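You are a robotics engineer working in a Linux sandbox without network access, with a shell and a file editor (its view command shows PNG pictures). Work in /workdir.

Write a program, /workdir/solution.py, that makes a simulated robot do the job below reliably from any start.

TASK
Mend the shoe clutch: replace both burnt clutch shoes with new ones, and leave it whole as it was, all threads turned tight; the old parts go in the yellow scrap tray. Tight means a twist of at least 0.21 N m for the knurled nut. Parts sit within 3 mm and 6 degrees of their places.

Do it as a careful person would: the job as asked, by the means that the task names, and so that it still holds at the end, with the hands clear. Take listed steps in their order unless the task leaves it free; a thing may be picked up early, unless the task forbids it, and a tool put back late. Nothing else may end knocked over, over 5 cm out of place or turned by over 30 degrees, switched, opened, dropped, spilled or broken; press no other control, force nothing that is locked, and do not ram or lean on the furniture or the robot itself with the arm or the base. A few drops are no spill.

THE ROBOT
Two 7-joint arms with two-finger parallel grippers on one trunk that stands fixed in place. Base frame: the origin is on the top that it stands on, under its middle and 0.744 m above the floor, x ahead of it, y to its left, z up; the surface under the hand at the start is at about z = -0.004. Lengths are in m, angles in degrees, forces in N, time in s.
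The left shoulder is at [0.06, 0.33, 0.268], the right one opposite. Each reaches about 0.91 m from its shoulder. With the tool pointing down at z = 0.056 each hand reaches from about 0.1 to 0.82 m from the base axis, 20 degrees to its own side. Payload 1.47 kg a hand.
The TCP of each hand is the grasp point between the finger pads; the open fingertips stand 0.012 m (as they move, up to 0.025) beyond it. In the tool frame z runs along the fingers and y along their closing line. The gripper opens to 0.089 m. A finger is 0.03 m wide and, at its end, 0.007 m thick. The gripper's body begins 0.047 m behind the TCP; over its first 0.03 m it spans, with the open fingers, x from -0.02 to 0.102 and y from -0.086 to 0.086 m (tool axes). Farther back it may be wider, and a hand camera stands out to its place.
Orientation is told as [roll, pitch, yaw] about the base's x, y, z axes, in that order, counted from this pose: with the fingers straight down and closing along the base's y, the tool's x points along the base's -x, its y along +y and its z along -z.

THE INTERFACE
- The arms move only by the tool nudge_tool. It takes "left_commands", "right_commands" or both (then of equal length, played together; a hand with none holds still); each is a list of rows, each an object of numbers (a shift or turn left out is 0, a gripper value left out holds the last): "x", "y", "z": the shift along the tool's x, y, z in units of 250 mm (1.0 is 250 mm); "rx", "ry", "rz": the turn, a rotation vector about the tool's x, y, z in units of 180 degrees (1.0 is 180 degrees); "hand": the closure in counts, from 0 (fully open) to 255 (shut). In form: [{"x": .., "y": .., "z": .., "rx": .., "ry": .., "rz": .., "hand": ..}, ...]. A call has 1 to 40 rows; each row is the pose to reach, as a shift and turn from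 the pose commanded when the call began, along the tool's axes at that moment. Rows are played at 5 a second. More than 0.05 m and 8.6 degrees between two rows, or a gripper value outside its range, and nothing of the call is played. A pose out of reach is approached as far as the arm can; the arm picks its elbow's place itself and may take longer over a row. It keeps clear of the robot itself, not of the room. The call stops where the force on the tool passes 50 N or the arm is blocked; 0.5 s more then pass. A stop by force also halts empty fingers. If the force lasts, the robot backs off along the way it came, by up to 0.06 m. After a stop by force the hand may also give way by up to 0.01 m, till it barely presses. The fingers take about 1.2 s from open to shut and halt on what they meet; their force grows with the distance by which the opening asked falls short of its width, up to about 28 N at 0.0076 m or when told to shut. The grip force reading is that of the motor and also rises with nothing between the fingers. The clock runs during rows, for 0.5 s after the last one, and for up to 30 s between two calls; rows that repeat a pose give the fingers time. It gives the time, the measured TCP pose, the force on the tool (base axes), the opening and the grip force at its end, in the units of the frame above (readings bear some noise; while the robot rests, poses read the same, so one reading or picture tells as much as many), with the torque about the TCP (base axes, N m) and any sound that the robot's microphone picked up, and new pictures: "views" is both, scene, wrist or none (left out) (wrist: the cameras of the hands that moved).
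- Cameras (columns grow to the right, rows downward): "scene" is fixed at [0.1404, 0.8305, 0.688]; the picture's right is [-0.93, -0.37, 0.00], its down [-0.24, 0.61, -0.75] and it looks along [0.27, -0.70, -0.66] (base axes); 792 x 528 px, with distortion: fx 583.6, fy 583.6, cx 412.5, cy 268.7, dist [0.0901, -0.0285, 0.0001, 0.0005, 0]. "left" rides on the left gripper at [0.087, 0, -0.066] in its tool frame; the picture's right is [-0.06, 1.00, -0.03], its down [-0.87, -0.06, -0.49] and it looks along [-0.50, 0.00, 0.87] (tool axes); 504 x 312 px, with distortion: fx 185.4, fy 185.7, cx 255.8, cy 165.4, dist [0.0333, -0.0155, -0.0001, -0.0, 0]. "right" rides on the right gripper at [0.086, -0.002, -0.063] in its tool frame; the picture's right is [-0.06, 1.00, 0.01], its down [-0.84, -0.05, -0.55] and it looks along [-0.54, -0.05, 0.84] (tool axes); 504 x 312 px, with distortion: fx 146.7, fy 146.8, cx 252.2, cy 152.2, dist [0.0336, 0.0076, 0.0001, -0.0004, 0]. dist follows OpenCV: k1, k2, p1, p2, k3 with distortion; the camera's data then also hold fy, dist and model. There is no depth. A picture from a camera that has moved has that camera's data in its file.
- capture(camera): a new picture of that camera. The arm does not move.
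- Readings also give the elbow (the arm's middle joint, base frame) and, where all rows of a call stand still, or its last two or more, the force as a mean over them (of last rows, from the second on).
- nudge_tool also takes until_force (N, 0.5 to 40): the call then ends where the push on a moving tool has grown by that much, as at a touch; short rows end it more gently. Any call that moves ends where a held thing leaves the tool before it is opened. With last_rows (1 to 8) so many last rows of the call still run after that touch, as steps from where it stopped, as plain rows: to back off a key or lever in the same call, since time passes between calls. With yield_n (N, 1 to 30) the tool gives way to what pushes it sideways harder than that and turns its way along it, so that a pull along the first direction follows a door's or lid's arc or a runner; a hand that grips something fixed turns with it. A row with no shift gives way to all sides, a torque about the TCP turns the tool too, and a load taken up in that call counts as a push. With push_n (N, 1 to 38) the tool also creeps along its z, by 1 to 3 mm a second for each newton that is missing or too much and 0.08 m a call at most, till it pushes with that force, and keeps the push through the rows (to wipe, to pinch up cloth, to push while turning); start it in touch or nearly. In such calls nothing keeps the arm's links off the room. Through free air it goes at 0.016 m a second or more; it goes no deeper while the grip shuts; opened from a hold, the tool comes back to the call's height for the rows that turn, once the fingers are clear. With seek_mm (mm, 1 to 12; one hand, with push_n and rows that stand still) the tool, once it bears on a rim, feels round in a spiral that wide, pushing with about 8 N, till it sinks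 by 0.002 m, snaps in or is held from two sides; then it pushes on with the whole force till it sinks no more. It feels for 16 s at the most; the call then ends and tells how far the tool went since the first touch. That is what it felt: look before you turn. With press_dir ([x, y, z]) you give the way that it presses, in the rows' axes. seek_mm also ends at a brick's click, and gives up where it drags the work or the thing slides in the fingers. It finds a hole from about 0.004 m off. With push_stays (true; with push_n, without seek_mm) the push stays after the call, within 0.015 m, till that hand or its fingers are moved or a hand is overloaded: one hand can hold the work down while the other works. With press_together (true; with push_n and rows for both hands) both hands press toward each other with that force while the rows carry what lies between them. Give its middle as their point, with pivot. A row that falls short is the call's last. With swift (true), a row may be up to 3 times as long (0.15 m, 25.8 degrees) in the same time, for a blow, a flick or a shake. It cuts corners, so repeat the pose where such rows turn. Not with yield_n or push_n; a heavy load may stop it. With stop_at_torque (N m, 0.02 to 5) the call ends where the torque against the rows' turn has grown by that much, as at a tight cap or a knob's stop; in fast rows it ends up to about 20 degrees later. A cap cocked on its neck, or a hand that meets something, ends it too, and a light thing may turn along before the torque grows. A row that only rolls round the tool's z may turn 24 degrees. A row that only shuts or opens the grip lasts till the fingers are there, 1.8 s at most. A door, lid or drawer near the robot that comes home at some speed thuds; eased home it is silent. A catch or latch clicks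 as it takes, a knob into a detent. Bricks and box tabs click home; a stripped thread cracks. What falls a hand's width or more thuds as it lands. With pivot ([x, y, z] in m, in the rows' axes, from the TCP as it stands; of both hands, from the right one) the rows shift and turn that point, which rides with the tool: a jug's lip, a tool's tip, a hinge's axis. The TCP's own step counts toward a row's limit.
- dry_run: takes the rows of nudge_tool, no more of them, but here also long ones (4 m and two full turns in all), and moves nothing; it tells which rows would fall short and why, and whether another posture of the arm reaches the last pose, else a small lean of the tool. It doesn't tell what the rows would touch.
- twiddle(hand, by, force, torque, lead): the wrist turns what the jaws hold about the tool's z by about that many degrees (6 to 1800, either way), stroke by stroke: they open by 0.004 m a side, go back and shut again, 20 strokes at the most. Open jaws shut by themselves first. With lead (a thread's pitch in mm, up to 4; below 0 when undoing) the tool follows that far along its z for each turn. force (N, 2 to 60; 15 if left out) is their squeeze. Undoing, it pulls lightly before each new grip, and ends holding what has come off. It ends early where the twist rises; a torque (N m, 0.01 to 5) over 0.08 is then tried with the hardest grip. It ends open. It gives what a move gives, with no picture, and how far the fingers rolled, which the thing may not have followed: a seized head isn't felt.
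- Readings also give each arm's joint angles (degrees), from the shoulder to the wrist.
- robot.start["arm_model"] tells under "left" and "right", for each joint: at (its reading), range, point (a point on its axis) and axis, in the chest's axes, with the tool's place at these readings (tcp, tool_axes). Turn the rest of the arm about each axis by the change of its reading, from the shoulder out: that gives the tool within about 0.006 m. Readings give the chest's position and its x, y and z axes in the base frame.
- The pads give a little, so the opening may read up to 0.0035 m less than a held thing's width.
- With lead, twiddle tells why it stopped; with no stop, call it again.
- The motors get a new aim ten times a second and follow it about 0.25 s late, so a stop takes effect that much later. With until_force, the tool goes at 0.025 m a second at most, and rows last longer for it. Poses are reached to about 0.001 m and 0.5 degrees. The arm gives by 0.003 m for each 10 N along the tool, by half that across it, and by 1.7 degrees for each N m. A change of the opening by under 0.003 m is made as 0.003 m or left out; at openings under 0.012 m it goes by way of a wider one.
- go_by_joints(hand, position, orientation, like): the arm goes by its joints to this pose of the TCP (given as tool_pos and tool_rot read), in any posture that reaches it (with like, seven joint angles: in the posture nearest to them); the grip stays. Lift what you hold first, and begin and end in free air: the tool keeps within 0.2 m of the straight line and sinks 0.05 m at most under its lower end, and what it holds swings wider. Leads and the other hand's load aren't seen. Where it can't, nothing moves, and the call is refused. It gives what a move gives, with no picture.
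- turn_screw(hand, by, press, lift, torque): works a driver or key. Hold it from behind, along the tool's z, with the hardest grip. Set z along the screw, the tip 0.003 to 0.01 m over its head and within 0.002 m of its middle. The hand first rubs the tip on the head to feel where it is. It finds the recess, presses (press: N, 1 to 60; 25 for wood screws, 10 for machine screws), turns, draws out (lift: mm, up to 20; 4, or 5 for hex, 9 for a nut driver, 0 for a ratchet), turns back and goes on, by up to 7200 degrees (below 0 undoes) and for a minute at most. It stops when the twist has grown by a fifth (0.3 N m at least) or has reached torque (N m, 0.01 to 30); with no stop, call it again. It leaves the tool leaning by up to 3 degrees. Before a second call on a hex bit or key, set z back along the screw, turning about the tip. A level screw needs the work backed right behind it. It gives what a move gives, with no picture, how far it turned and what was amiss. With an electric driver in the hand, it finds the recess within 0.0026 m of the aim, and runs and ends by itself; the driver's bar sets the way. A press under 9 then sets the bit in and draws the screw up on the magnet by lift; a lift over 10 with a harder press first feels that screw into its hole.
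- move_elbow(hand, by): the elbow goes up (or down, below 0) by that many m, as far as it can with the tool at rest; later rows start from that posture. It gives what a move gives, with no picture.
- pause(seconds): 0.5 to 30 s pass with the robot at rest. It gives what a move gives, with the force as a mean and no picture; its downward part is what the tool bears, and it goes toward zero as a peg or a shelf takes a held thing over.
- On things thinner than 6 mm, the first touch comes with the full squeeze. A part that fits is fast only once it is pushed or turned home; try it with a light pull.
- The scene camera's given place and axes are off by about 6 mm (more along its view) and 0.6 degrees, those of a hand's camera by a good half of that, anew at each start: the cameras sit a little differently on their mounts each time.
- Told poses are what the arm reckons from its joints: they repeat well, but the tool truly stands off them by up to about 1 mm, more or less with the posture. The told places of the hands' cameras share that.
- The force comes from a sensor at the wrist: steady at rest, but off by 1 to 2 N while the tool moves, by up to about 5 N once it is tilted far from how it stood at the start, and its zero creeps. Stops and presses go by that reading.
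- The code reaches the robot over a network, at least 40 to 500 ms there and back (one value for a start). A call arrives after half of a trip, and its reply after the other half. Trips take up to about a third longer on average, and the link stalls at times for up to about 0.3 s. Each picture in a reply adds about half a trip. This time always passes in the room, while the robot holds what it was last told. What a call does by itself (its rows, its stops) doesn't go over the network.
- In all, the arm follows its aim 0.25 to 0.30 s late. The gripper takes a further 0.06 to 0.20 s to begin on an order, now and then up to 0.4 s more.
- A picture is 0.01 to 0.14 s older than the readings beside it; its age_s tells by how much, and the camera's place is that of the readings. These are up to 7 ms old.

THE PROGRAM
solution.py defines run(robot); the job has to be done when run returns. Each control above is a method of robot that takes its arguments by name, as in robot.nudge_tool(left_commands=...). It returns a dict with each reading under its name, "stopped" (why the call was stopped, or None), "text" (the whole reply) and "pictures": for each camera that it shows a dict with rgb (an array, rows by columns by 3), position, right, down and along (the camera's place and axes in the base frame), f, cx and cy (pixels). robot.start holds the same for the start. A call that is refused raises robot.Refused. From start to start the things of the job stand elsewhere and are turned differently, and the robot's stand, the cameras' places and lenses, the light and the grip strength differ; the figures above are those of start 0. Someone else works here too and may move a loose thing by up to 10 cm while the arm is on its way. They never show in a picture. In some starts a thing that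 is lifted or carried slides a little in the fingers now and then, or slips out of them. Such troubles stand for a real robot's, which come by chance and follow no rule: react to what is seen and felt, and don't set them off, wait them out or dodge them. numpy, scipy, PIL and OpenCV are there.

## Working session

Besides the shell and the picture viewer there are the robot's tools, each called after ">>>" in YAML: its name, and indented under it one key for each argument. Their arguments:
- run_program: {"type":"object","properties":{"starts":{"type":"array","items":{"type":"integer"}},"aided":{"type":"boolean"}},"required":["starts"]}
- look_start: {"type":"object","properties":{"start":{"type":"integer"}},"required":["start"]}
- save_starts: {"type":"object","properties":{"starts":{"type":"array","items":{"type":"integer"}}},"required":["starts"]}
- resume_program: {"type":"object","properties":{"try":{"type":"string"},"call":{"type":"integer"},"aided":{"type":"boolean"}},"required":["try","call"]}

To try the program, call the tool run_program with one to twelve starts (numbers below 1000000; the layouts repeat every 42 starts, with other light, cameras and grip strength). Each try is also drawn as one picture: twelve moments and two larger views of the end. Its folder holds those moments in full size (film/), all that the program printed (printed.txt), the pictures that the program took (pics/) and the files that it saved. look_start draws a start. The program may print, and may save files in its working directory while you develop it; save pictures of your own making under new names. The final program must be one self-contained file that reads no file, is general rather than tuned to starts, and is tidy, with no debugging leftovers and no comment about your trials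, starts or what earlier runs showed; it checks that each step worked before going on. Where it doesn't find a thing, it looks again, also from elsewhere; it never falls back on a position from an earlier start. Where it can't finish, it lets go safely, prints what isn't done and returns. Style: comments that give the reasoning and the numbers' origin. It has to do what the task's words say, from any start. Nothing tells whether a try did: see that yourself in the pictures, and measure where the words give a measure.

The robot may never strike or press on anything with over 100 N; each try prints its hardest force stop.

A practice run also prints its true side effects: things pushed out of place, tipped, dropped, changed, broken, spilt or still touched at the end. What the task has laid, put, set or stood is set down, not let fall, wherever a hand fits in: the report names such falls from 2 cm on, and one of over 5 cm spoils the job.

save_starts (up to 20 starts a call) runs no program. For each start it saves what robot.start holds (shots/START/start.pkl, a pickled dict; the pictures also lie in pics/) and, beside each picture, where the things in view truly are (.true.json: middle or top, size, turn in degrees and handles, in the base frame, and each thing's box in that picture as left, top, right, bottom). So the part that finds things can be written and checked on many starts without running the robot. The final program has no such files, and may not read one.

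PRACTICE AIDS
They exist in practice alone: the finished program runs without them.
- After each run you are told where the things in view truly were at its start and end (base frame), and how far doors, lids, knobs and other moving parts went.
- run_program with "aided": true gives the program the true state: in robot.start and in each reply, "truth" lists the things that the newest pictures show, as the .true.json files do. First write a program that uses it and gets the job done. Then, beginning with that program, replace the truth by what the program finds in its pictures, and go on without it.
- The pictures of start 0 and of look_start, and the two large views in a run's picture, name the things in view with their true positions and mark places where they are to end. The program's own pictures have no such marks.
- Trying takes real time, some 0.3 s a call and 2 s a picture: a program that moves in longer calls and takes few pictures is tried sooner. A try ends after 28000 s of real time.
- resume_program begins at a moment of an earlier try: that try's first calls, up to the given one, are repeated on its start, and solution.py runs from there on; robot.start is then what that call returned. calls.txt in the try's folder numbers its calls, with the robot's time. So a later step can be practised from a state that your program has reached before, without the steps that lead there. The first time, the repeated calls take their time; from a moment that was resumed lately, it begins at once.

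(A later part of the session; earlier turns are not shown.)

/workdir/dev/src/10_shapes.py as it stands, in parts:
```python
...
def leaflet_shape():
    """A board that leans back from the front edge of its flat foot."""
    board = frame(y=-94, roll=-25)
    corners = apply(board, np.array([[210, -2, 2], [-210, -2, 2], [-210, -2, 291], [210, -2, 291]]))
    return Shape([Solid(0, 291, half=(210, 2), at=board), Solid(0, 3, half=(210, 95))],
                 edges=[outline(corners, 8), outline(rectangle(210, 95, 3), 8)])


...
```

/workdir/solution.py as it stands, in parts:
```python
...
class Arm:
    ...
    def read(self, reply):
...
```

```bash
cd /workdir && cat dev/src/30_arm.py dev/rec.py dev/collect.py
```

```text
# --------------------------------------------------------------------------------- arms

# The arm's build, read off robot.start["arm_model"]: the joints turn about z, y, z, y, z, y, z
# in turn, and these vectors lead from the shoulder to the elbow, the wrist and the TCP.
UPPER_ARM, FOREARM, HAND = np.array([[52.5, 0, 293], [-77.5, 0, 342.5], [-76, 0, 246.8]])
FOLDED_WRIST = -80  # bent back farther than this, joint 6 brings the hand against the forearm
COLUMN = 74         # how far the robot's own guard keeps the hand from a shoulder's upright axis
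MARGIN = 12         # free room wanted round everything on the way between two places
GIVE = np.array([0.15, 0.15, 0.3])  # mm that the arm yields to a newton, in the tool's axes

# The camera mast between the arms: foot, neck, bracket and the pole that leans back.
MAST = Shape([Solid(-15, 55, 52), Solid(55, 125, 38),
              Solid(100, 135, 28, (50, 0), at=frame(x=-38)),
              Solid(0, 800, 20, at=frame(x=-22, z=120, pitch=-12))])


def links(side_signs, joints):
    """The axes of the upper arm, the forearm and the tool, for one or many postures."""
    q = np.moveaxis(np.asarray(joints) * side_signs, -1, 0)
    upper = turn(2, q[0]) @ turn(1, q[1]) @ turn(2, q[2])
    fore = upper @ turn(1, q[3])
    wrist = fore @ turn(2, q[4]) @ turn(1, q[5])
    return upper, fore, wrist, wrist @ turn(2, q[6] + 180)


@functools.lru_cache(maxsize=None)
def hand_balls(gap):
    """Balls (x, y, z, radius) that cover the hand: the first ten the fingers, then the rest."""
    tip, half = fingertips(gap), gap / 2
    finger = [(x, half + 3.5, tip - 4.5, 4.5) for x in (-11, 0, 11)]
    finger += [(x, half + 7, tip - 20, 8) for x in (-8, 8)]
    knuckle = [(0, half + 9, tip - 40, 15), (0, half + 24, tip - 62, 18),
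               (0, half / 2 + 28, -70, 20), (0, 14, -108, 42)]
    mirrored = [(x, side * y, z, r) for x, y, z, r in finger + knuckle for side in (1, -1)]
    camera = [(88, 0, -70, 25), (60, 0, -105, 22)]
    return np.array(mirrored + camera + [(0, 0, z, 48) for z in (-150, -190, -230, -270)])


class Arm:
    """One arm: its readings, its kinematics and its calls to the robot."""

    def __init__(self, robot, side):
        self.robot, self.side = robot, side
        model = robot.start["arm_model"][side]
        self.shoulder = (np.array(robot.start["chest position"]) + model["point"][0]) * 1000
        self.signs = np.where(np.arange(7) % 2, 1, np.sign(model["axis"][0][2]))
        self.low, self.high = np.array(model["range"], float).T
        self.low[5] = FOLDED_WRIST
        self.camera_error = np.eye(4)  # from the camera's told pose to its true one
        self.held = self.in_hand = None  # the thing in the jaws, and its pose in the tool frame
        self.read(robot.start)

    def read(self, reply):
        def value(name):
            return np.array(reply[f"{self.side}_{name}"], float)

        self.tool = frame(*value("tool_pos") * 1000, *value("tool_rot")[::-1]) @ DOWN
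        self.joints, self.gap = value("joint angles"), round(float(value("finger_gap")) * 1000, 1)
        self.force, self.torque = value("wrist_force"), value("torque")
        self.stopped = reply.get("stopped")
        if self.held:
            self.held.pose = self.tool @ self.in_hand
        return reply

    # Kinematics

    def postures(self, pose, last_joint):
        """Joint angles for a tool pose: four for each angle of the last joint, NaN if none.

        With that joint fixed the wrist's place is known. Its distance from the shoulder gives
        the elbow's angle, its direction joints 5 and 6, and what is left the shoulder's three.
        """
        last = last_joint * self.signs[6]
        wrist = pose[:3, :3] @ turn(2, -last - 180)
        reach = (pose[:3, 3] - self.shoulder) @ wrist - HAND  # shoulder to wrist, wrist's axes
        upper, fore = norm(UPPER_ARM), norm(FOREARM)
        found = []
        with np.errstate(invalid="ignore"):
            bend = np.arccos(((reach ** 2).sum(1) - upper ** 2 - fore ** 2) / (2 * upper * fore))
            q4 = np.degrees(bend + np.arcsin(UPPER_ARM[0] / upper) - np.arcsin(FOREARM[0] / fore))
            same = turn(1, -q4) @ UPPER_ARM + FOREARM  # the same reach in the forearm's axes
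            swing = np.arccos(same[:, 2] / np.hypot(reach[:, 0], reach[:, 2]))
            for flip, over in itertools.product((1, -1), repeat=2):
                q6 = np.degrees(flip * swing - np.arctan2(reach[:, 0], reach[:, 2]))
                x, y, _ = np.einsum("nij,nj->in", turn(1, q6), reach)
                q5 = np.degrees(np.arctan2(0, same[:, 0]) - np.arctan2(y, x))
                rest = wrist @ turn(1, -q6) @ turn(2, -q5) @ turn(1, -q4)
                shoulder = np.degrees([np.arctan2(over * rest[:, 1, 2], over * rest[:, 0, 2]),
                                       over * np.arccos(rest[:, 2, 2]),
                                       np.arctan2(over * rest[:, 2, 1], -over * rest[:, 2, 0])])
                found.append(np.stack([*shoulder, q4, wrap(q5), wrap(q6), last], 1))
        return np.concatenate(found) * self.signs

    def strain(self, joints):
        """How awkward postures are: elbow swung aside or joints near their ends (inf beyond)."""
        room = np.nan_to_num(np.minimum(joints - self.low, self.high - joints))
        tight = np.clip(np.array([20, 15, 20, 12, 22, 15, 20]) - room, 0, None).sum(-1)
        return np.where(room.min(-1) > 4, 0.7 * np.abs(joints[..., 2]) + 4 * tight, np.inf)

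    def skeleton(self, joints):
        """The tool's poses, and balls (x, y, z, radius) over upper arm (3) and forearm (5)."""
        upper, fore, wrist, axes = links(self.signs, joints)
        elbow = self.shoulder + upper @ UPPER_ARM
        tool = np.zeros(axes.shape[:-2] + (4, 4))
        tool[..., :3, :3], tool[..., 3, 3] = axes, 1
        tool[..., :3, 3] = elbow + fore @ FOREARM + wrist @ HAND
        centres = [self.shoulder + upper @ [0, 0, z] for z in (100, 200)] + [elbow]
        centres += [elbow + fore @ [FOREARM[0], 0, z] for z in np.linspace(70, FOREARM[2], 5)]
        centres = np.stack(centres, -2)
        radii = np.broadcast_to([66, 66, 72, 60, 56, 56, 56, 54], centres.shape[:-1])
        return tool, np.concatenate([centres, radii[..., None]], -1)

    def column(self, radius):
        """The arm's upright foot on its square plate."""
        x, y, z = self.shoulder
        solids = [Solid(-15, z + 55, radius), Solid(-15, 3, half=(88, 66), at=frame(x=-15))]
        return Thing("column", Shape(solids), frame(x, y))

    def hand(self):
        return Thing("hand", hand_shape(self.gap), self.tool)

    def limbs(self, with_hand):
        """The arm as it stands, for the other arm to avoid or for pictures to leave out."""
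        balls = list(self.skeleton(self.joints)[1])
        if with_hand:
            hand = hand_balls(self.gap)[10:]
            balls += list(np.c_[apply(self.tool, hand[:, :3]), hand[:, 3] + 15])
        solids = [Solid(-r, r, r, at=frame(x, y, z)) for x, y, z, r in balls]
        return Thing("arm", Shape(solids), np.eye(4))

    # Calls

    def play(self, rows, **options):
        """Play rows, each a shift and turn from the present pose and an opening or None."""
        commands = []
        for six, gap in rows:
            scaled = np.asarray(six, float) / [250, 250, 250, 180, 180, 180]
            commands.append(dict(zip(("x", "y", "z", "rx", "ry", "rz"), scaled.tolist())))
            if gap is not None:
                commands[-1]["hand"] = int(np.clip(round(255 * (1 - gap / OPEN)), 0, 255))
        return self.read(self.robot.nudge_tool(**{f"{self.side}_commands": commands}, **options))

    def jaws(self, gap):
        self.play([(np.zeros(6), gap)])

    def glide(self, target, gap=None):
        """Go straight to a pose through free air, easing in and out so as to end at rest."""
        six = difference(self.tool, target)
        count = int(np.clip(np.ceil(max(norm(six[:3]) / 20, norm(six[3:]) / 5)), 1, 39))
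        shares = (1 - np.cos(np.linspace(0, np.pi, count + 1)[1:])) / 2
        self.play([(share * six, gap) for share in [*shares, 1]])

    def feel(self, target, force, step=5.0):
        """Go straight toward a pose; tells whether a push of that force ended it early."""
        six = difference(self.tool, target)
        count = int(np.clip(np.ceil(max(norm(six[:3]) / step, norm(six[3:]) / 5)), 1, 40))
        self.play([(six * (i + 1) / count, None) for i in range(count)], until_force=force)
        return bool(self.stopped)

    def swing(self, joints):
        """Go to a posture by the joints; tells whether the arm got there."""
        tool = self.skeleton(joints)[0]
        angles = Rotation.from_matrix((tool @ DOWN)[:3, :3]).as_euler("xyz", degrees=True)
        try:
            self.read(self.robot.go_by_joints(hand=self.side, position=(tool[:3, 3] / 1000).tolist(),
                                              orientation=angles.tolist(), like=joints.tolist()))
        except self.robot.Refused:
            return False
        return not self.stopped

    def rest(self):
        """Stand still for a moment; the force then reads as a steady mean."""
        self.read(self.robot.pause(seconds=0.5))


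class Room:
    """The free space for one arm, with its jaws at some opening and maybe a load in them.

    The fingers and the load may touch the things named as near; all else keeps off everything.
    """

    def __init__(self, arm, other_arm, things, table, gap, load=None, near=()):
        self.arm, self.table, self.near = arm, table, near
        self.things = [*things, other_arm.column(COLUMN), other_arm.limbs(True)]
        self.column, self.mast = arm.column(COLUMN), Thing("mast", MAST, np.eye(4))
        self.balls = hand_balls(round(gap))
        self.touching = np.arange(len(self.balls)) < 10
        if load:
            shape, in_hand = load
            points = apply(in_hand, shape.edges[::len(shape.edges) // 40 + 1, :3])
            self.balls = np.vstack([self.balls, np.c_[points, np.ones(len(points))]])
            self.touching = np.r_[self.touching, np.ones(len(points), bool)]

    @staticmethod
    def _gaps(thing, centres, radii):
        return thing.shape.distance(thing.pose, centres) - radii

    def around_hand(self, tools):
        """Room round the hand at each pose: to the things, and to the robot's own body."""
        centres, radii = apply(tools, self.balls[:, :3]), self.balls[:, 3]
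        over = centres[..., 2] - radii - self.table
        room = (over[:, ~self.touching] if self.near else over).min(1)
        for thing in self.things:
            which = ~self.touching if thing in self.near else slice(None)
            room = np.minimum(room, self._gaps(thing, centres[:, which], radii[which]).min(1))
        own = np.minimum(*(self._gaps(part, centres, radii) for part in (self.column, self.mast)))
        return room, own.min(1)

    def around_arm(self, joints):
        """The same for the links behind the hand, in each posture."""
        tools, balls = self.arm.skeleton(joints)
        centres, radii = balls[..., :3], balls[..., 3]
        room = (centres[..., 2] - radii).min(1) - self.table - 120  # well over all small things
        for thing in self.things:
            room = np.minimum(room, self._gaps(thing, centres, radii).min(1))
        hand = apply(tools, self.balls[10:, :3])
        fold = norm(hand[:, :, None] - centres[:, None, :3], axis=-1) - self.balls[10:, 3:]
        own = [self._gaps(self.mast, centres, radii).min(1),
               self._gaps(self.column, centres[:, 5:], radii[:, 5:] - 12).min(1),
               (fold - radii[:, None, :3]).min((1, 2))]
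        return room, np.min(own, axis=0)

    def choose(self, options, start=None):
        """The best of the options, as (cost, index, posture at its first pose), or None.

        An option is (cost, poses): the hand is to pass through these poses in one family of
        postures. Tight room, awkward postures and the way from the start posture add to its cost.
        """
        def crowding(room, own):
            cost = 3 * np.clip(20 - room, 0, None) + 4 * np.clip(12 - own, 0, None)
            return np.where((room > 0) & (own > 0), cost, np.inf)

        if not options:
            return None
        stack = np.array([pose for _, poses in options for pose in poses])
        bounds = np.cumsum([0] + [len(poses) for _, poses in options])[:-1]
        costs = np.maximum.reduceat(crowding(*self.around_hand(stack)), bounds)
        costs += [cost for cost, _ in options]
        best, last_joint = (np.inf,), np.arange(-170, 171, 5.0)
        for index in np.argsort(costs, kind="stable"):
            if costs[index] >= best[0]:
                break
            poses = options[index][1]
            rolls = np.cumsum([0] + [difference(a, b)[5] for a, b in zip(poses, poses[1:])])
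            joints = np.stack([self.arm.postures(pose, last_joint + roll * self.arm.signs[6])
                               for pose, roll in zip(poses, rolls)], 1)
            total = costs[index] + self.arm.strain(joints).max(1)
            if start is not None:
                total += 0.35 * np.abs(np.nan_to_num(joints[:, 0]) - start).max(1)
            order = [i for i in np.argsort(total)[:60] if total[i] < best[0]]
            if order:
                tight = crowding(*self.around_arm(joints[order].reshape(-1, 7)))
                total = total[order] + tight.reshape(len(order), -1).max(1)
                if total.min() < best[0]:
                    best = total.min(), index, joints[order[total.argmin()], 0]
        return best if len(best) > 1 else None

    def _spare(self, joints):
        """Room beyond what a free move needs, to things and to the robot, in each posture."""
        hand, arm = self.around_hand(self.arm.skeleton(joints)[0]), self.around_arm(joints)
        return np.minimum(hand, arm).T - [MARGIN, 4]

    def _passable(self, a, b, allowed):
        joints = np.linspace(a, b, int(np.abs(b - a).max() / 2.5) + 3)
        path = self.arm.skeleton(joints)[0][:, :3, 3]
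        # go_by_joints refuses ways that stray by 200 mm or sink by 50 mm.
        strays = norm(path - np.linspace(path[0], path[-1], len(path)), axis=1).max() > 160
        sinks = min(path[0, 2], path[-1, 2]) - path[:, 2].min() > 35
        return not strays and not sinks and (self._spare(joints) > allowed).all()

    def route(self, goal, seed=0):
        """Postures that lead to the goal by free straight moves of the joints, or None.

        The stations to choose from lie over both ends and scattered between them. The
        shortest chain is checked leg by leg, and blocked legs are struck out.
        """
        start = self.arm.joints
        allowed = np.minimum(self._spare(np.array([start, goal])).min(0) - 1, 0)
        if not seed and self._passable(start, goal, allowed):
            return [goal]
        stations, chance = [start, goal], np.random.default_rng(seed)
        for height, end in itertools.product((40, 90, 160, 240), (start, goal)):
            over = self.arm.postures(raised(self.arm.skeleton(end)[0], height), end[6:])
            stations.append(over[np.nan_to_num(np.abs(over - end).max(1), nan=999).argmin()])
        stations = np.array([s for s in stations if np.isfinite(s).all()])
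        a, b = stations[chance.integers(len(stations), size=(2, 400))]
        scatter = chance.normal(size=(400, 7)) * chance.uniform(0, 35, (400, 1))
        extra = np.vstack([stations[2:], a + chance.random((400, 1)) * (b - a) + scatter])
        extra = extra[np.isfinite(self.arm.strain(extra)) & (self._spare(extra) > allowed).all(1)]
        stations = np.vstack([start, goal, extra[:150]])
        legs = np.abs(stations[:, None] - stations)
        legs = legs.max(2) + 0.3 * legs.mean(2) + 45  # a call costs as long as 45 degrees of way
        legs[0, 1] = legs[1, 0] = 0
        free = set()
        for _ in range(400):
            before = dijkstra(legs, indices=0, return_predecessors=True)[1]
            if before[1] < 0:
                break
            chain = [1]
            while chain[0]:
                chain.insert(0, before[chain[0]])
            for i, j in zip(chain, chain[1:]):
                if (i, j) not in free and not self._passable(stations[i], stations[j], allowed):
                    legs[i, j] = legs[j, i] = 0
                    break
                free.add((i, j))
            else:
                return list(stations[chain[1:]])
        return None




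# ---- practice only: record every call for replay ----
import pickle as _pickle, time as _time, traceback as _tb
class _Rec:
    def __init__(s, robot):
        s._r = robot; s.start = robot.start; s.Refused = robot.Refused; s.truth = {}; s.now = 0
        s.log = [('start', {}, s._slim(robot.start))]
    def _slim(s, r):
        r = dict(r); s.now = r.get('time_s', s.now)
        r['pictures'] = {k: {a: b for a, b in p.items() if a != 'rgb'} for k, p in (r.get('pictures') or {}).items()}
        if r.get('truth'): s.truth = r['truth']
        return r
    def __getattr__(s, name):
        f = getattr(s._r, name)
        def call(**kw):
            try: r = f(**kw)
            except s.Refused as e:
                s.log.append((name, kw, str(e))); print('REFUSED', len(s.log) - 1, name, e); raise
            s.log.append((name, kw, s._slim(r)))
            odd = [l for l in r['text'].split('\n') if not l.startswith(('left_', 'right_', 'chest', 'time_s', 'taken', 'pictures')) and 'joints allow' not in l and 'by as much as was asked' not in l]
            if odd and name != 'dry_run': print('  [%d] t=%s %s: %s' % (len(s.log) - 1, s.now, name, ' | '.join(odd)[:260]))
            return r
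        return call
_run = run
def run(robot):
    global REC
    REC = _Rec(robot); t = _time.process_time()
    try: _run(REC)
    except Exception: print(_tb.format_exc())
    finally:
        _pickle.dump(REC.log, open('log.pkl', 'wb')); print('cpu %.0f s' % (_time.process_time() - t))
def T(t): return frame(t['centre'][0]*1000, t['centre'][1]*1000, t['foot_top_z'][0]*1000, t['yaw'])
def run(robot):
    L, R = Arm(robot, 'left'), Arm(robot, 'right')
    known = {}
    def note():
        for t in robot.truth:
            if 'centre' in t: known[(t['name'], round(t['centre'][0], 2), round(t['centre'][1], 2))] = t
    def things():
        out = []
        for t in known.values():
            sh = {'leaflet': LEAFLET, 'clutch drum': DRUM, 'knurled nut': NUT, 'yellow scrap tray': TRAY, 'relined clutch shoe': NEW_SHOE}.get(t['name'])
            if t['name'] in ('wheel hood', 'peg holder'): sh = Shape([Solid(0, t['size'][2]*1000, half=(t['size'][0]*500, t['size'][1]*500))])
            if sh and not (sh is NEW_SHOE and t['centre'][2] > 0.025): out.append(Thing(t['name'], sh, T(t)))
        return out
    def go(A, options, gap=None):
        room = Room(A, R if A is L else L, things(), -5, A.gap)
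        c = room.choose(options, A.joints)
        if not c: print('no option'); return
        way = room.route(c[2])
        if not way: print('no route'); return
        for q in way:
            if not A.swing(q): print('swing failed', np.round(A.joints), np.round(q)); return
            if np.abs(A.joints-q).max() > 8: print('off posture', np.round(A.joints), np.round(q))
        print('%d/%d' % (c[0], len(way)), end=' ')
        if gap: A.jaws(gap)
        return True
    def cap(A):
        robot.capture(camera=A.side); note()
    note()
    for A in (L, R): A.glide(raised(A.tool, max(0, 380-A.tool[2, 3]))); cap(A)
    for A, p in ((R, (300, -100, 400, 0, 15)), (R, (290, -400, 400, -20, 10)), (L, (340, 450, 400, -10, 15)), (L, (300, 150, 400, -70, 15)), (L, (130, 120, 340, -170, 10))):
        if go(A, [(0, [frame(*p) @ DOWN])]): cap(A)
    robot.capture(camera='scene'); note()
    th = things()
    d = [t for t in th if t.shape is DRUM][0].pose
    first = None
    for k in range(2):
        go(L, [(0 if first is None else 2*max(0, 130-abs(wrap(y-first))), [frame(d[0, 3], d[1, 3], 150, y) @ DOWN]) for y in range(0, 360, 15)], gap=(None, 50)[k]); cap(L)
        first = heading(L.tool @ DOWN)
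    L.jaws(OPEN)
    for t in th:
        if t.shape in (NEW_SHOE, TRAY):
            if go(L, [(abs(p-15), [raised(t.pose @ frame(0, 0, 20, y+(90 if t.shape is TRAY else 0), p) @ DOWN, h) for h in (70, 15)]) for y in (0, 180) for p in (-15, 0, 15, 25)]): cap(L)
```

View /workdir/dev/s1.png

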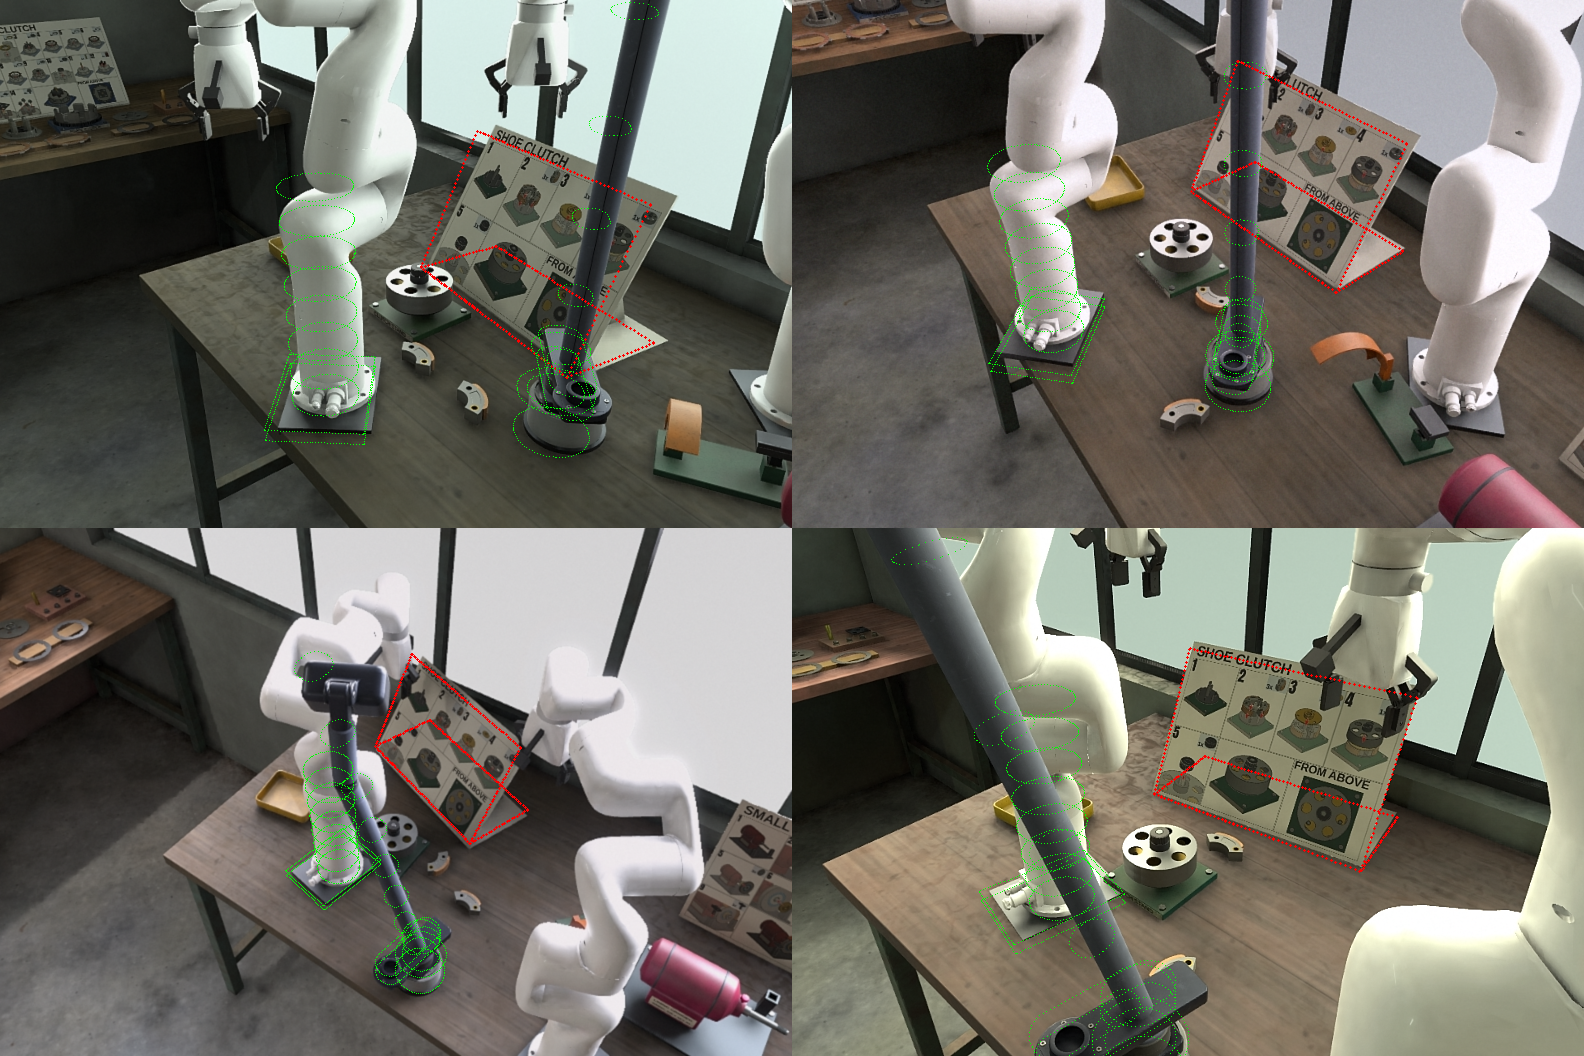

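```bash
cd /workdir && cat > dev/build.sh <<'E'
#!/bin/bash
# usage: dev/build.sh [extra files...]   (no extras: the final program)
cd /workdir
python3 - "$@" <<'P'
import sys, glob
parts = sorted(glob.glob('dev/src/*.py')) + sys.argv[1:]
text = '\n\n\n'.join(open(p).read().strip('\n') for p in parts) + '\n'
open('solution.py', 'w').write(text)
compile(text, 'solution.py', 'exec')
print(len(text.split('\n')), 'lines')
P
E
chmod +x dev/build.sh; sed -i 's/board = frame(y=-94, roll=-25)/board = frame(y=-94, roll=-28)/; s/291/297/g' dev/src/10_shapes.py; dev/build.sh dev/collect.py dev/rec.py
```

```text
916 lines
```

>>> run_program:
  starts: [1,4,23,28,9,13]
  aided: true

```text
start 1: the program ran to its end; ended at 36 s after 27 calls; force stops 1, the hardest at 149 N; side effects: none; picture: runs/013_start1/film.png
truly, at the start (base frame, m): side plate middle [0.279, 0.164, 0.057], turned -146.0 degrees; clutch drum middle [0.28, 0.164, 0.055], turned -146.0 degrees; relined clutch shoe middle [0.188, 0.063, 0.006], turned 48.0 degrees; relined clutch shoe middle [0.165, -0.001, 0.006], turned 54.0 degrees; relined clutch shoe middle [0.26, 0.193, 0.04], turned 124.0 degrees; knurled nut middle [0.28, 0.164, 0.086], turned -146.0 degrees; yellow scrap tray top [0.506, 0.355, 0.0], turned -135.0 degrees; leaflet middle [0.466, -0.033, 0.129], turned -150.0 degrees; yellow scrap tray middle [0.506, 0.355, 0.01], turned -135.0 degrees
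truly, at the end (base frame, m): side plate middle [0.279, 0.164, 0.057], turned -146.0 degrees; clutch drum middle [0.28, 0.164, 0.055], turned -146.0 degrees; relined clutch shoe middle [0.188, 0.063, 0.006], turned 48.0 degrees; relined clutch shoe middle [0.165, -0.001, 0.006], turned 54.0 degrees; knurled nut middle [0.28, 0.164, 0.086], turned -146.0 degrees; yellow scrap tray top [0.506, 0.355, 0.0], turned -135.0 degrees; yellow scrap tray middle [0.506, 0.355, 0.01], turned -135.0 degrees; leaflet middle [0.466, -0.033, 0.129], turned -150.0 degrees
13/1   [7] t=8.1 go_by_joints: the right wrist leant on something, up to 15 N | stops so far: 1, the hardest at 149 N | stopped (right hand): the force on the tool passed its limit at 149 N (the readings are from after the stop); the commanded pose is now the measured one
swing failed [  32.  -37.  -24.  115.   -9.  109. -152.] [  27.  -41.  -26.  117.  -13.  109. -155.]
  [8] t=9.7 go_by_joints: the right wrist leant on something, up to 21 N | stops so far: 1, the hardest at 149 N
13/1   [10] t=12.2 go_by_joints: the right wrist leant on something, up to 8 N | stops so far: 1, the hardest at 149 N
24/1   [12] t=14.8 go_by_joints: the right wrist leant on something, up to 8 N | stops so far: 1, the hardest at 149 N
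20/1   [15] t=17.5 go_by_joints: the right wrist leant on something, up to 8 N | stops so far: 1, the hardest at 149 N
17/1   [17] t=21.6 go_by_joints: the right wrist leant on something, up to 9 N | stops so far: 1, the hardest at 149 N
50/1   [18] t=23.2 nudge_tool: the right wrist leant on something, up to 8 N | stops so far: 1, the hardest at 149 N
  [20] t=25.3 nudge_tool: the right wrist leant on something, up to 8 N | stops so far: 1, the hardest at 149 N
  [21] t=26.7 go_by_joints: the right wrist leant on something, up to 8 N | stops so far: 1, the hardest at 149 N
64/1   [23] t=29.1 go_by_joints: the right wrist leant on something, up to 8 N | stops so far: 1, the hardest at 149 N
  [24] t=32.3 go_by_joints: the right wrist leant on something, up to 8 N | stops so far: 1, the hardest at 149 N
106/2   [26] t=35.2 go_by_joints: the right wrist leant on something, up to 10 N | stops so far: 1, the hardest at 149 N
54/1 cpu 0 s

start 4: the program ran to its end; ended at 41 s after 28 calls; force stops 0; side effects: none; picture: runs/013_start4/film.png
truly, at the start (base frame, m): side plate middle [0.201, 0.256, 0.059], turned -78.0 degrees; clutch drum middle [0.201, 0.257, 0.058], turned -78.0 degrees; relined clutch shoe middle [0.099, 0.084, 0.008], turned 93.0 degrees; relined clutch shoe middle [0.335, 0.254, 0.008], turned 13.0 degrees; relined clutch shoe middle [0.167, 0.249, 0.042], turned -168.0 degrees; knurled nut middle [0.201, 0.257, 0.088], turned -78.0 degrees; burnt clutch shoe middle [0.212, 0.289, 0.042], turned 72.0 degrees; yellow scrap tray top [0.131, 0.536, 0.002], turned -73.0 degrees; wheel hood middle [0.351, -0.155, 0.07], turned -122.0 degrees; leaflet middle [0.499, 0.317, 0.131], turned -70.0 degrees; peg holder middle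 [0.373, -0.234, 0.015], turned -122.0 degrees; tool rest middle [0.344, -0.281, 0.038], turned -122.0 degrees; yellow scrap tray middle [0.131, 0.536, 0.012], turned -73.0 degrees
truly, at the end (base frame, m): side plate middle [0.201, 0.256, 0.059], turned -78.0 degrees; clutch drum middle [0.201, 0.257, 0.058], turned -78.0 degrees; relined clutch shoe middle [0.099, 0.084, 0.008], turned 93.0 degrees; relined clutch shoe middle [0.335, 0.254, 0.008], turned 13.0 degrees; knurled nut middle [0.201, 0.257, 0.088], turned -78.0 degrees; yellow scrap tray top [0.131, 0.536, 0.002], turned -73.0 degrees; yellow scrap tray middle [0.131, 0.536, 0.012], turned -73.0 degrees; tool rest middle [0.344, -0.281, 0.038], turned -122.0 degrees; wheel hood middle [0.351, -0.155, 0.07], turned -122.0 degrees; leaflet middle [0.499, 0.317, 0.131], turned -70.0 degrees; peg holder middle [0.373, -0.234, 0.015], turned -122.0 degrees
13/1 26/1 12/1 24/1 20/1 56/1 REFUSED 19 go_by_joints it found no way there; nothing moved
swing failed [ -3. -59.  22. 169. -85.   7.  24.] [ -37.  -41.   41.  158. -150.  -59.   10.]
95/1 104/2 67/1 cpu 0 s

start 23: the program ran to its end; ended at 33 s after 28 calls; force stops 0; side effects: none; picture: runs/013_start23/film.png
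truly, at the start (base frame, m): side plate middle [0.2, 0.264, 0.059], turned -125.0 degrees; clutch drum middle [0.201, 0.264, 0.058], turned -125.0 degrees; relined clutch shoe middle [0.16, 0.43, 0.009], turned 113.0 degrees; relined clutch shoe middle [-0.021, 0.118, 0.009], turned 33.0 degrees; knurled nut middle [0.201, 0.264, 0.088], turned -125.0 degrees; burnt clutch shoe middle [0.198, 0.23, 0.043], turned -95.0 degrees; yellow scrap tray top [0.352, 0.516, 0.003], turned -107.0 degrees; yellow scrap tray middle [0.352, 0.516, 0.013], turned -107.0 degrees
truly, at the end (base frame, m): side plate middle [0.2, 0.264, 0.059], turned -125.0 degrees; clutch drum middle [0.201, 0.264, 0.058], turned -125.0 degrees; relined clutch shoe middle [0.16, 0.43, 0.009], turned 113.0 degrees; relined clutch shoe middle [-0.021, 0.118, 0.009], turned 33.0 degrees; knurled nut middle [0.201, 0.264, 0.088], turned -125.0 degrees; yellow scrap tray top [0.352, 0.516, 0.003], turned -107.0 degrees; wheel hood middle [-0.085, -0.076, 0.071], turned -120.0 degrees; peg holder middle [-0.059, -0.154, 0.016], turned -120.0 degrees; tool rest middle [-0.086, -0.202, 0.038], turned -120.0 degrees; leaflet middle [0.39, 0.102, 0.131], turned -109.0 degrees
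17/1 26/1 8/1 24/1 20/1 58/1 REFUSED 19 go_by_joints it found no way there; nothing moved
swing failed [ 16. -64.   4. 162. -66.  36.  53.] [ -36.  -40.   38.  158. -152.  -58.   10.]
170/2 111/2 REFUSED 28 go_by_joints it found no way there; nothing moved
swing failed [  40.  -20.   41.  161. -133.  -37.   74.] [   5.  -16.   10.  155. -140.  -73.   60.]
cpu 0 s

start 28: the program ran to its end; ended at 36 s after 28 calls; force stops 0; side effects: none; picture: runs/013_start28/film.png
truly, at the start (base frame, m): side plate middle [0.281, 0.209, 0.055], turned -140.0 degrees; clutch drum middle [0.281, 0.209, 0.054], turned -140.0 degrees; relined clutch shoe middle [0.033, 0.123, 0.004], turned -77.0 degrees; relined clutch shoe middle [0.137, 0.205, 0.004], turned -56.0 degrees; relined clutch shoe middle [0.259, 0.235, 0.038], turned 130.0 degrees; knurled nut middle [0.281, 0.209, 0.084], turned -140.0 degrees; yellow scrap tray top [0.49, 0.437, -0.002], turned -140.0 degrees; leaflet middle [0.338, 0.0, 0.127], turned -146.0 degrees; yellow scrap tray middle [0.49, 0.437, 0.008], turned -140.0 degrees
truly, at the end (base frame, m): side plate middle [0.281, 0.209, 0.055], turned -140.0 degrees; clutch drum middle [0.281, 0.209, 0.054], turned -140.0 degrees; relined clutch shoe middle [0.033, 0.123, 0.004], turned -77.0 degrees; relined clutch shoe middle [0.137, 0.205, 0.004], turned -56.0 degrees; knurled nut middle [0.281, 0.209, 0.084], turned -140.0 degrees; yellow scrap tray top [0.49, 0.437, -0.002], turned -140.0 degrees; yellow scrap tray middle [0.49, 0.437, 0.008], turned -140.0 degrees
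15/1 26/1 14/1 24/1 20/1 19/1 48/1 REFUSED 22 go_by_joints it found no way there; nothing moved
swing failed [ 31. -41.  -2. 165.  -2.  56. -30.] [ 84. -25.  -1. 176.  97. -14. -75.]
142/2 80/2 cpu 1 s

start 9: the program ran to its end; ended at 30 s after 29 calls; force stops 0; side effects: none; picture: runs/013_start9/film.png
truly, at the start (base frame, m): side plate middle [0.256, 0.144, 0.052], turned -80.0 degrees; clutch drum middle [0.256, 0.144, 0.051], turned -80.0 degrees; relined clutch shoe middle [0.369, -0.139, 0.001], turned 152.0 degrees; relined clutch shoe middle [0.043, 0.126, 0.001], turned -45.0 degrees; knurled nut middle [0.256, 0.144, 0.081], turned -80.0 degrees; burnt clutch shoe middle [0.268, 0.176, 0.035], turned 70.0 degrees; yellow scrap tray top [0.221, 0.436, -0.005], turned -64.0 degrees; leaflet middle [0.503, 0.295, 0.124], turned -85.0 degrees; yellow scrap tray middle [0.221, 0.436, 0.005], turned -64.0 degrees; wheel hood middle [0.374, -0.295, 0.063], turned -85.0 degrees
truly, at the end (base frame, m): side plate middle [0.256, 0.144, 0.052], turned -80.0 degrees; clutch drum middle [0.256, 0.144, 0.051], turned -80.0 degrees; relined clutch shoe middle [0.369, -0.139, 0.001], turned 152.0 degrees; relined clutch shoe middle [0.043, 0.126, 0.001], turned -45.0 degrees; knurled nut middle [0.256, 0.144, 0.081], turned -80.0 degrees; yellow scrap tray top [0.221, 0.436, -0.005], turned -64.0 degrees; yellow scrap tray middle [0.221, 0.436, 0.005], turned -64.0 degrees; leaflet middle [0.503, 0.295, 0.124], turned -85.0 degrees; wheel hood middle [0.374, -0.295, 0.063], turned -85.0 degrees; tool rest middle [0.444, -0.4, 0.031], turned -85.0 degrees; peg holder middle [0.439, -0.345, 0.008], turned -85.0 degrees
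10/1 26/1 13/1 24/1 20/1 15/1 48/1 76/1 122/2 94/2 cpu 0 s

start 13: the program ran to its end; ended at 30 s after 26 calls; force stops 0; side effects: none; picture: runs/013_start13/film.png
truly, at the start (base frame, m): side plate middle [0.221, -0.002, 0.053], turned -104.0 degrees; clutch drum middle [0.221, -0.002, 0.052], turned -104.0 degrees; relined clutch shoe middle [0.329, 0.083, 0.002], turned 13.0 degrees; relined clutch shoe middle [0.184, -0.288, 0.002], turned 98.0 degrees; knurled nut middle [0.221, -0.002, 0.082], turned -104.0 degrees; burnt clutch shoe middle [0.23, -0.034, 0.036], turned -74.0 degrees; burnt clutch shoe middle [0.245, 0.022, 0.036], turned 46.0 degrees; yellow scrap tray top [0.27, 0.275, -0.004], turned -85.0 degrees; leaflet middle [0.477, -0.153, 0.125], turned -102.0 degrees; yellow scrap tray middle [0.27, 0.275, 0.006], turned -85.0 degrees
truly, at the end (base frame, m): side plate middle [0.221, -0.002, 0.053], turned -104.0 degrees; clutch drum middle [0.221, -0.002, 0.052], turned -104.0 degrees; relined clutch shoe middle [0.329, 0.083, 0.002], turned 13.0 degrees; relined clutch shoe middle [0.184, -0.288, 0.002], turned 98.0 degrees; knurled nut middle [0.221, -0.002, 0.082], turned -104.0 degrees; burnt clutch shoe middle [0.23, -0.034, 0.036], turned -74.0 degrees; yellow scrap tray top [0.27, 0.275, -0.004], turned -85.0 degrees; yellow scrap tray middle [0.27, 0.275, 0.006], turned -85.0 degrees; wheel hood middle [0.121, -0.459, 0.064], turned -110.0 degrees; tool rest middle [0.141, -0.584, 0.032], turned -110.0 degrees; peg holder middle [0.16, -0.532, 0.009], turned -110.0 degrees; leaflet middle [0.477, -0.153, 0.125], turned -102.0 degrees
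10/1 26/1 off posture [  73.  -50.  -49.  103.  -34.  125. -166.] [ 122.  -86.  -27.   93.  -45.  162. -115.]
39/1 57/1 off posture [-16. -76.  -4. 115.  10. 137. -95.] [ 32. -77.   1. 117.   8. 130. -48.]
off posture [ -0. -79.  33. 136.  30. 107.  32.] [-28. -95.  28. 133.  39. 125.  10.]
79/2 26/1 49/1 68/1 no option
62/1 cpu 0 s
```

View /workdir/runs/013_start1/film.png

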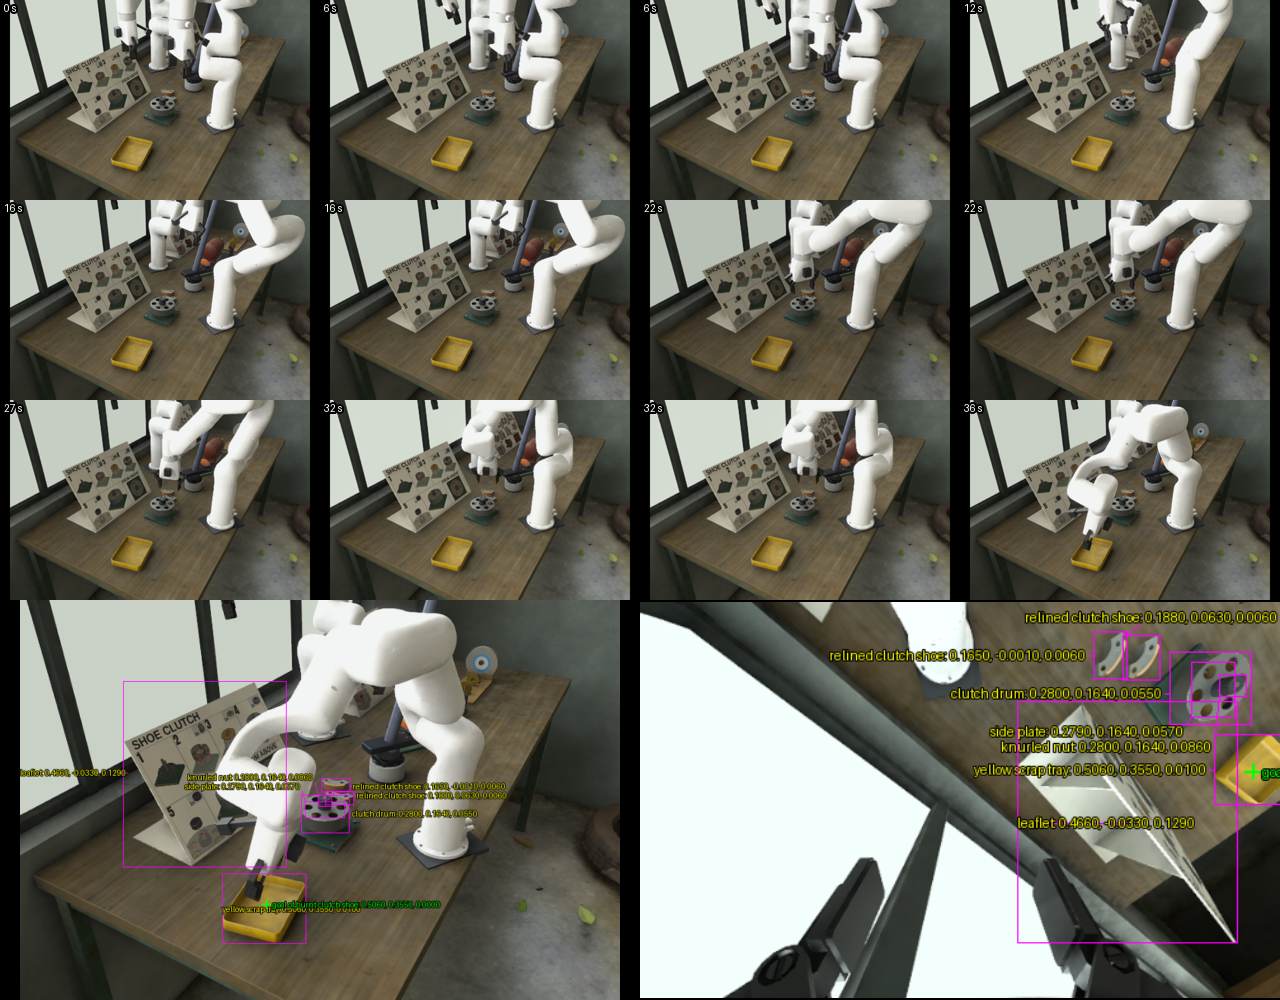

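```bash
cd /workdir && cat runs/013_start1/calls.txt | cut -c1-200; ls runs/013_start1/pics runs/013_start1/film; cat dev/sheet.py
```

```text
1 1.1 s nudge_tool
2 1.4 s capture
3 3.4 s nudge_tool
4 3.6 s capture
5 6.0 s go_by_joints
6 6.3 s capture
7 8.1 s go_by_joints
8 9.7 s go_by_joints
9 9.9 s capture
10 12.2 s go_by_joints
11 12.5 s capture
12 14.8 s go_by_joints
13 15.1 s capture
14 15.5 s capture
15 17.5 s go_by_joints
16 17.8 s capture
17 21.6 s go_by_joints
18 23.2 s nudge_tool
19 23.5 s capture
20 25.3 s nudge_tool
21 26.7 s go_by_joints
22 27.0 s capture
23 29.1 s go_by_joints
24 32.3 s go_by_joints
25 32.5 s capture
26 35.2 s go_by_joints
27 35.5 s capture
runs/013_start1/film:
00_0s.png
01_6s.png
02_6s.png
03_12s.png
04_16s.png
05_16s.png
06_22s.png
07_22s.png
08_27s.png
09_32s.png
10_32s.png
11_36s.png

runs/013_start1/pics:
000_left.json
000_left.png
000_right.json
000_right.png
000_scene.json
000_scene.png
002_left.json
002_left.png
004_right.json
004_right.png
007_right.json
007_right.png
010_left.json
010_left.png
013_left.json
013_left.png
015_left.json
015_left.png
016_scene.json
016_scene.png
018_left.json
018_left.png
022_left.json
022_left.png
026_left.json
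026_left.png
030_left.json
030_left.png
032_left.json
032_left.png
import sys,cv2,numpy as np
def sheet(files,out,cols,scale):
    ims=[]
    for f in files:
        im=cv2.imread(f); im=cv2.resize(im,None,fx=scale,fy=scale,interpolation=cv2.INTER_AREA if scale<1 else cv2.INTER_CUBIC)
        cv2.putText(im,'/'.join(f.replace('/pics','').split('/')[-2:])[-28:],(3,12),0,0.4,(0,255,255),1); ims.append(im)
    h=max(i.shape[0] for i in ims);w=max(i.shape[1] for i in ims)
    rows=(len(ims)+cols-1)//cols
    S=np.zeros((rows*h,cols*w,3),np.uint8)
    for k,i in enumerate(ims): S[k//cols*h:k//cols*h+i.shape[0],k%cols*w:k%cols*w+i.shape[1]]=i
    cv2.imwrite(out,S)
if __name__=='__main__':
    sheet(sys.argv[4:],sys.argv[1],int(sys.argv[2]),float(sys.argv[3]))
```

```bash
cd /workdir && d=runs/013_start1/pics; python3 dev/sheet.py dev/s1.png 3 1 $d/000_right.png $d/004_right.png $d/007_right.png $d/013_left.png $d/015_left.png; python3 dev/sheet.py dev/s2.png 2 1 $d/000_scene.png $d/016_scene.png; python3 - <<'E'
import pickle
L=pickle.load(open('runs/013_start1/log.pkl','rb'))
for i in (0,5,7): print(L[i][0],L[i][2]['right_tool_pos'],L[i][2]['right_tool_rot'],L[i][2]['right_wrist_force'])
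E
```

```text
start [0.3875, 0.0527, 0.3016] [0.1, 0.0, 0.0] [0.0, 0.0, 0.0]
go_by_joints [0.3002, -0.0989, 0.4] [-0.1, 15.0, -0.1] [0.1, 0.1, -0.1]
go_by_joints [0.3062, -0.3556, 0.4074] [0.5, 10.6, -16.8] [-0.3, 0.2, -0.2]
```

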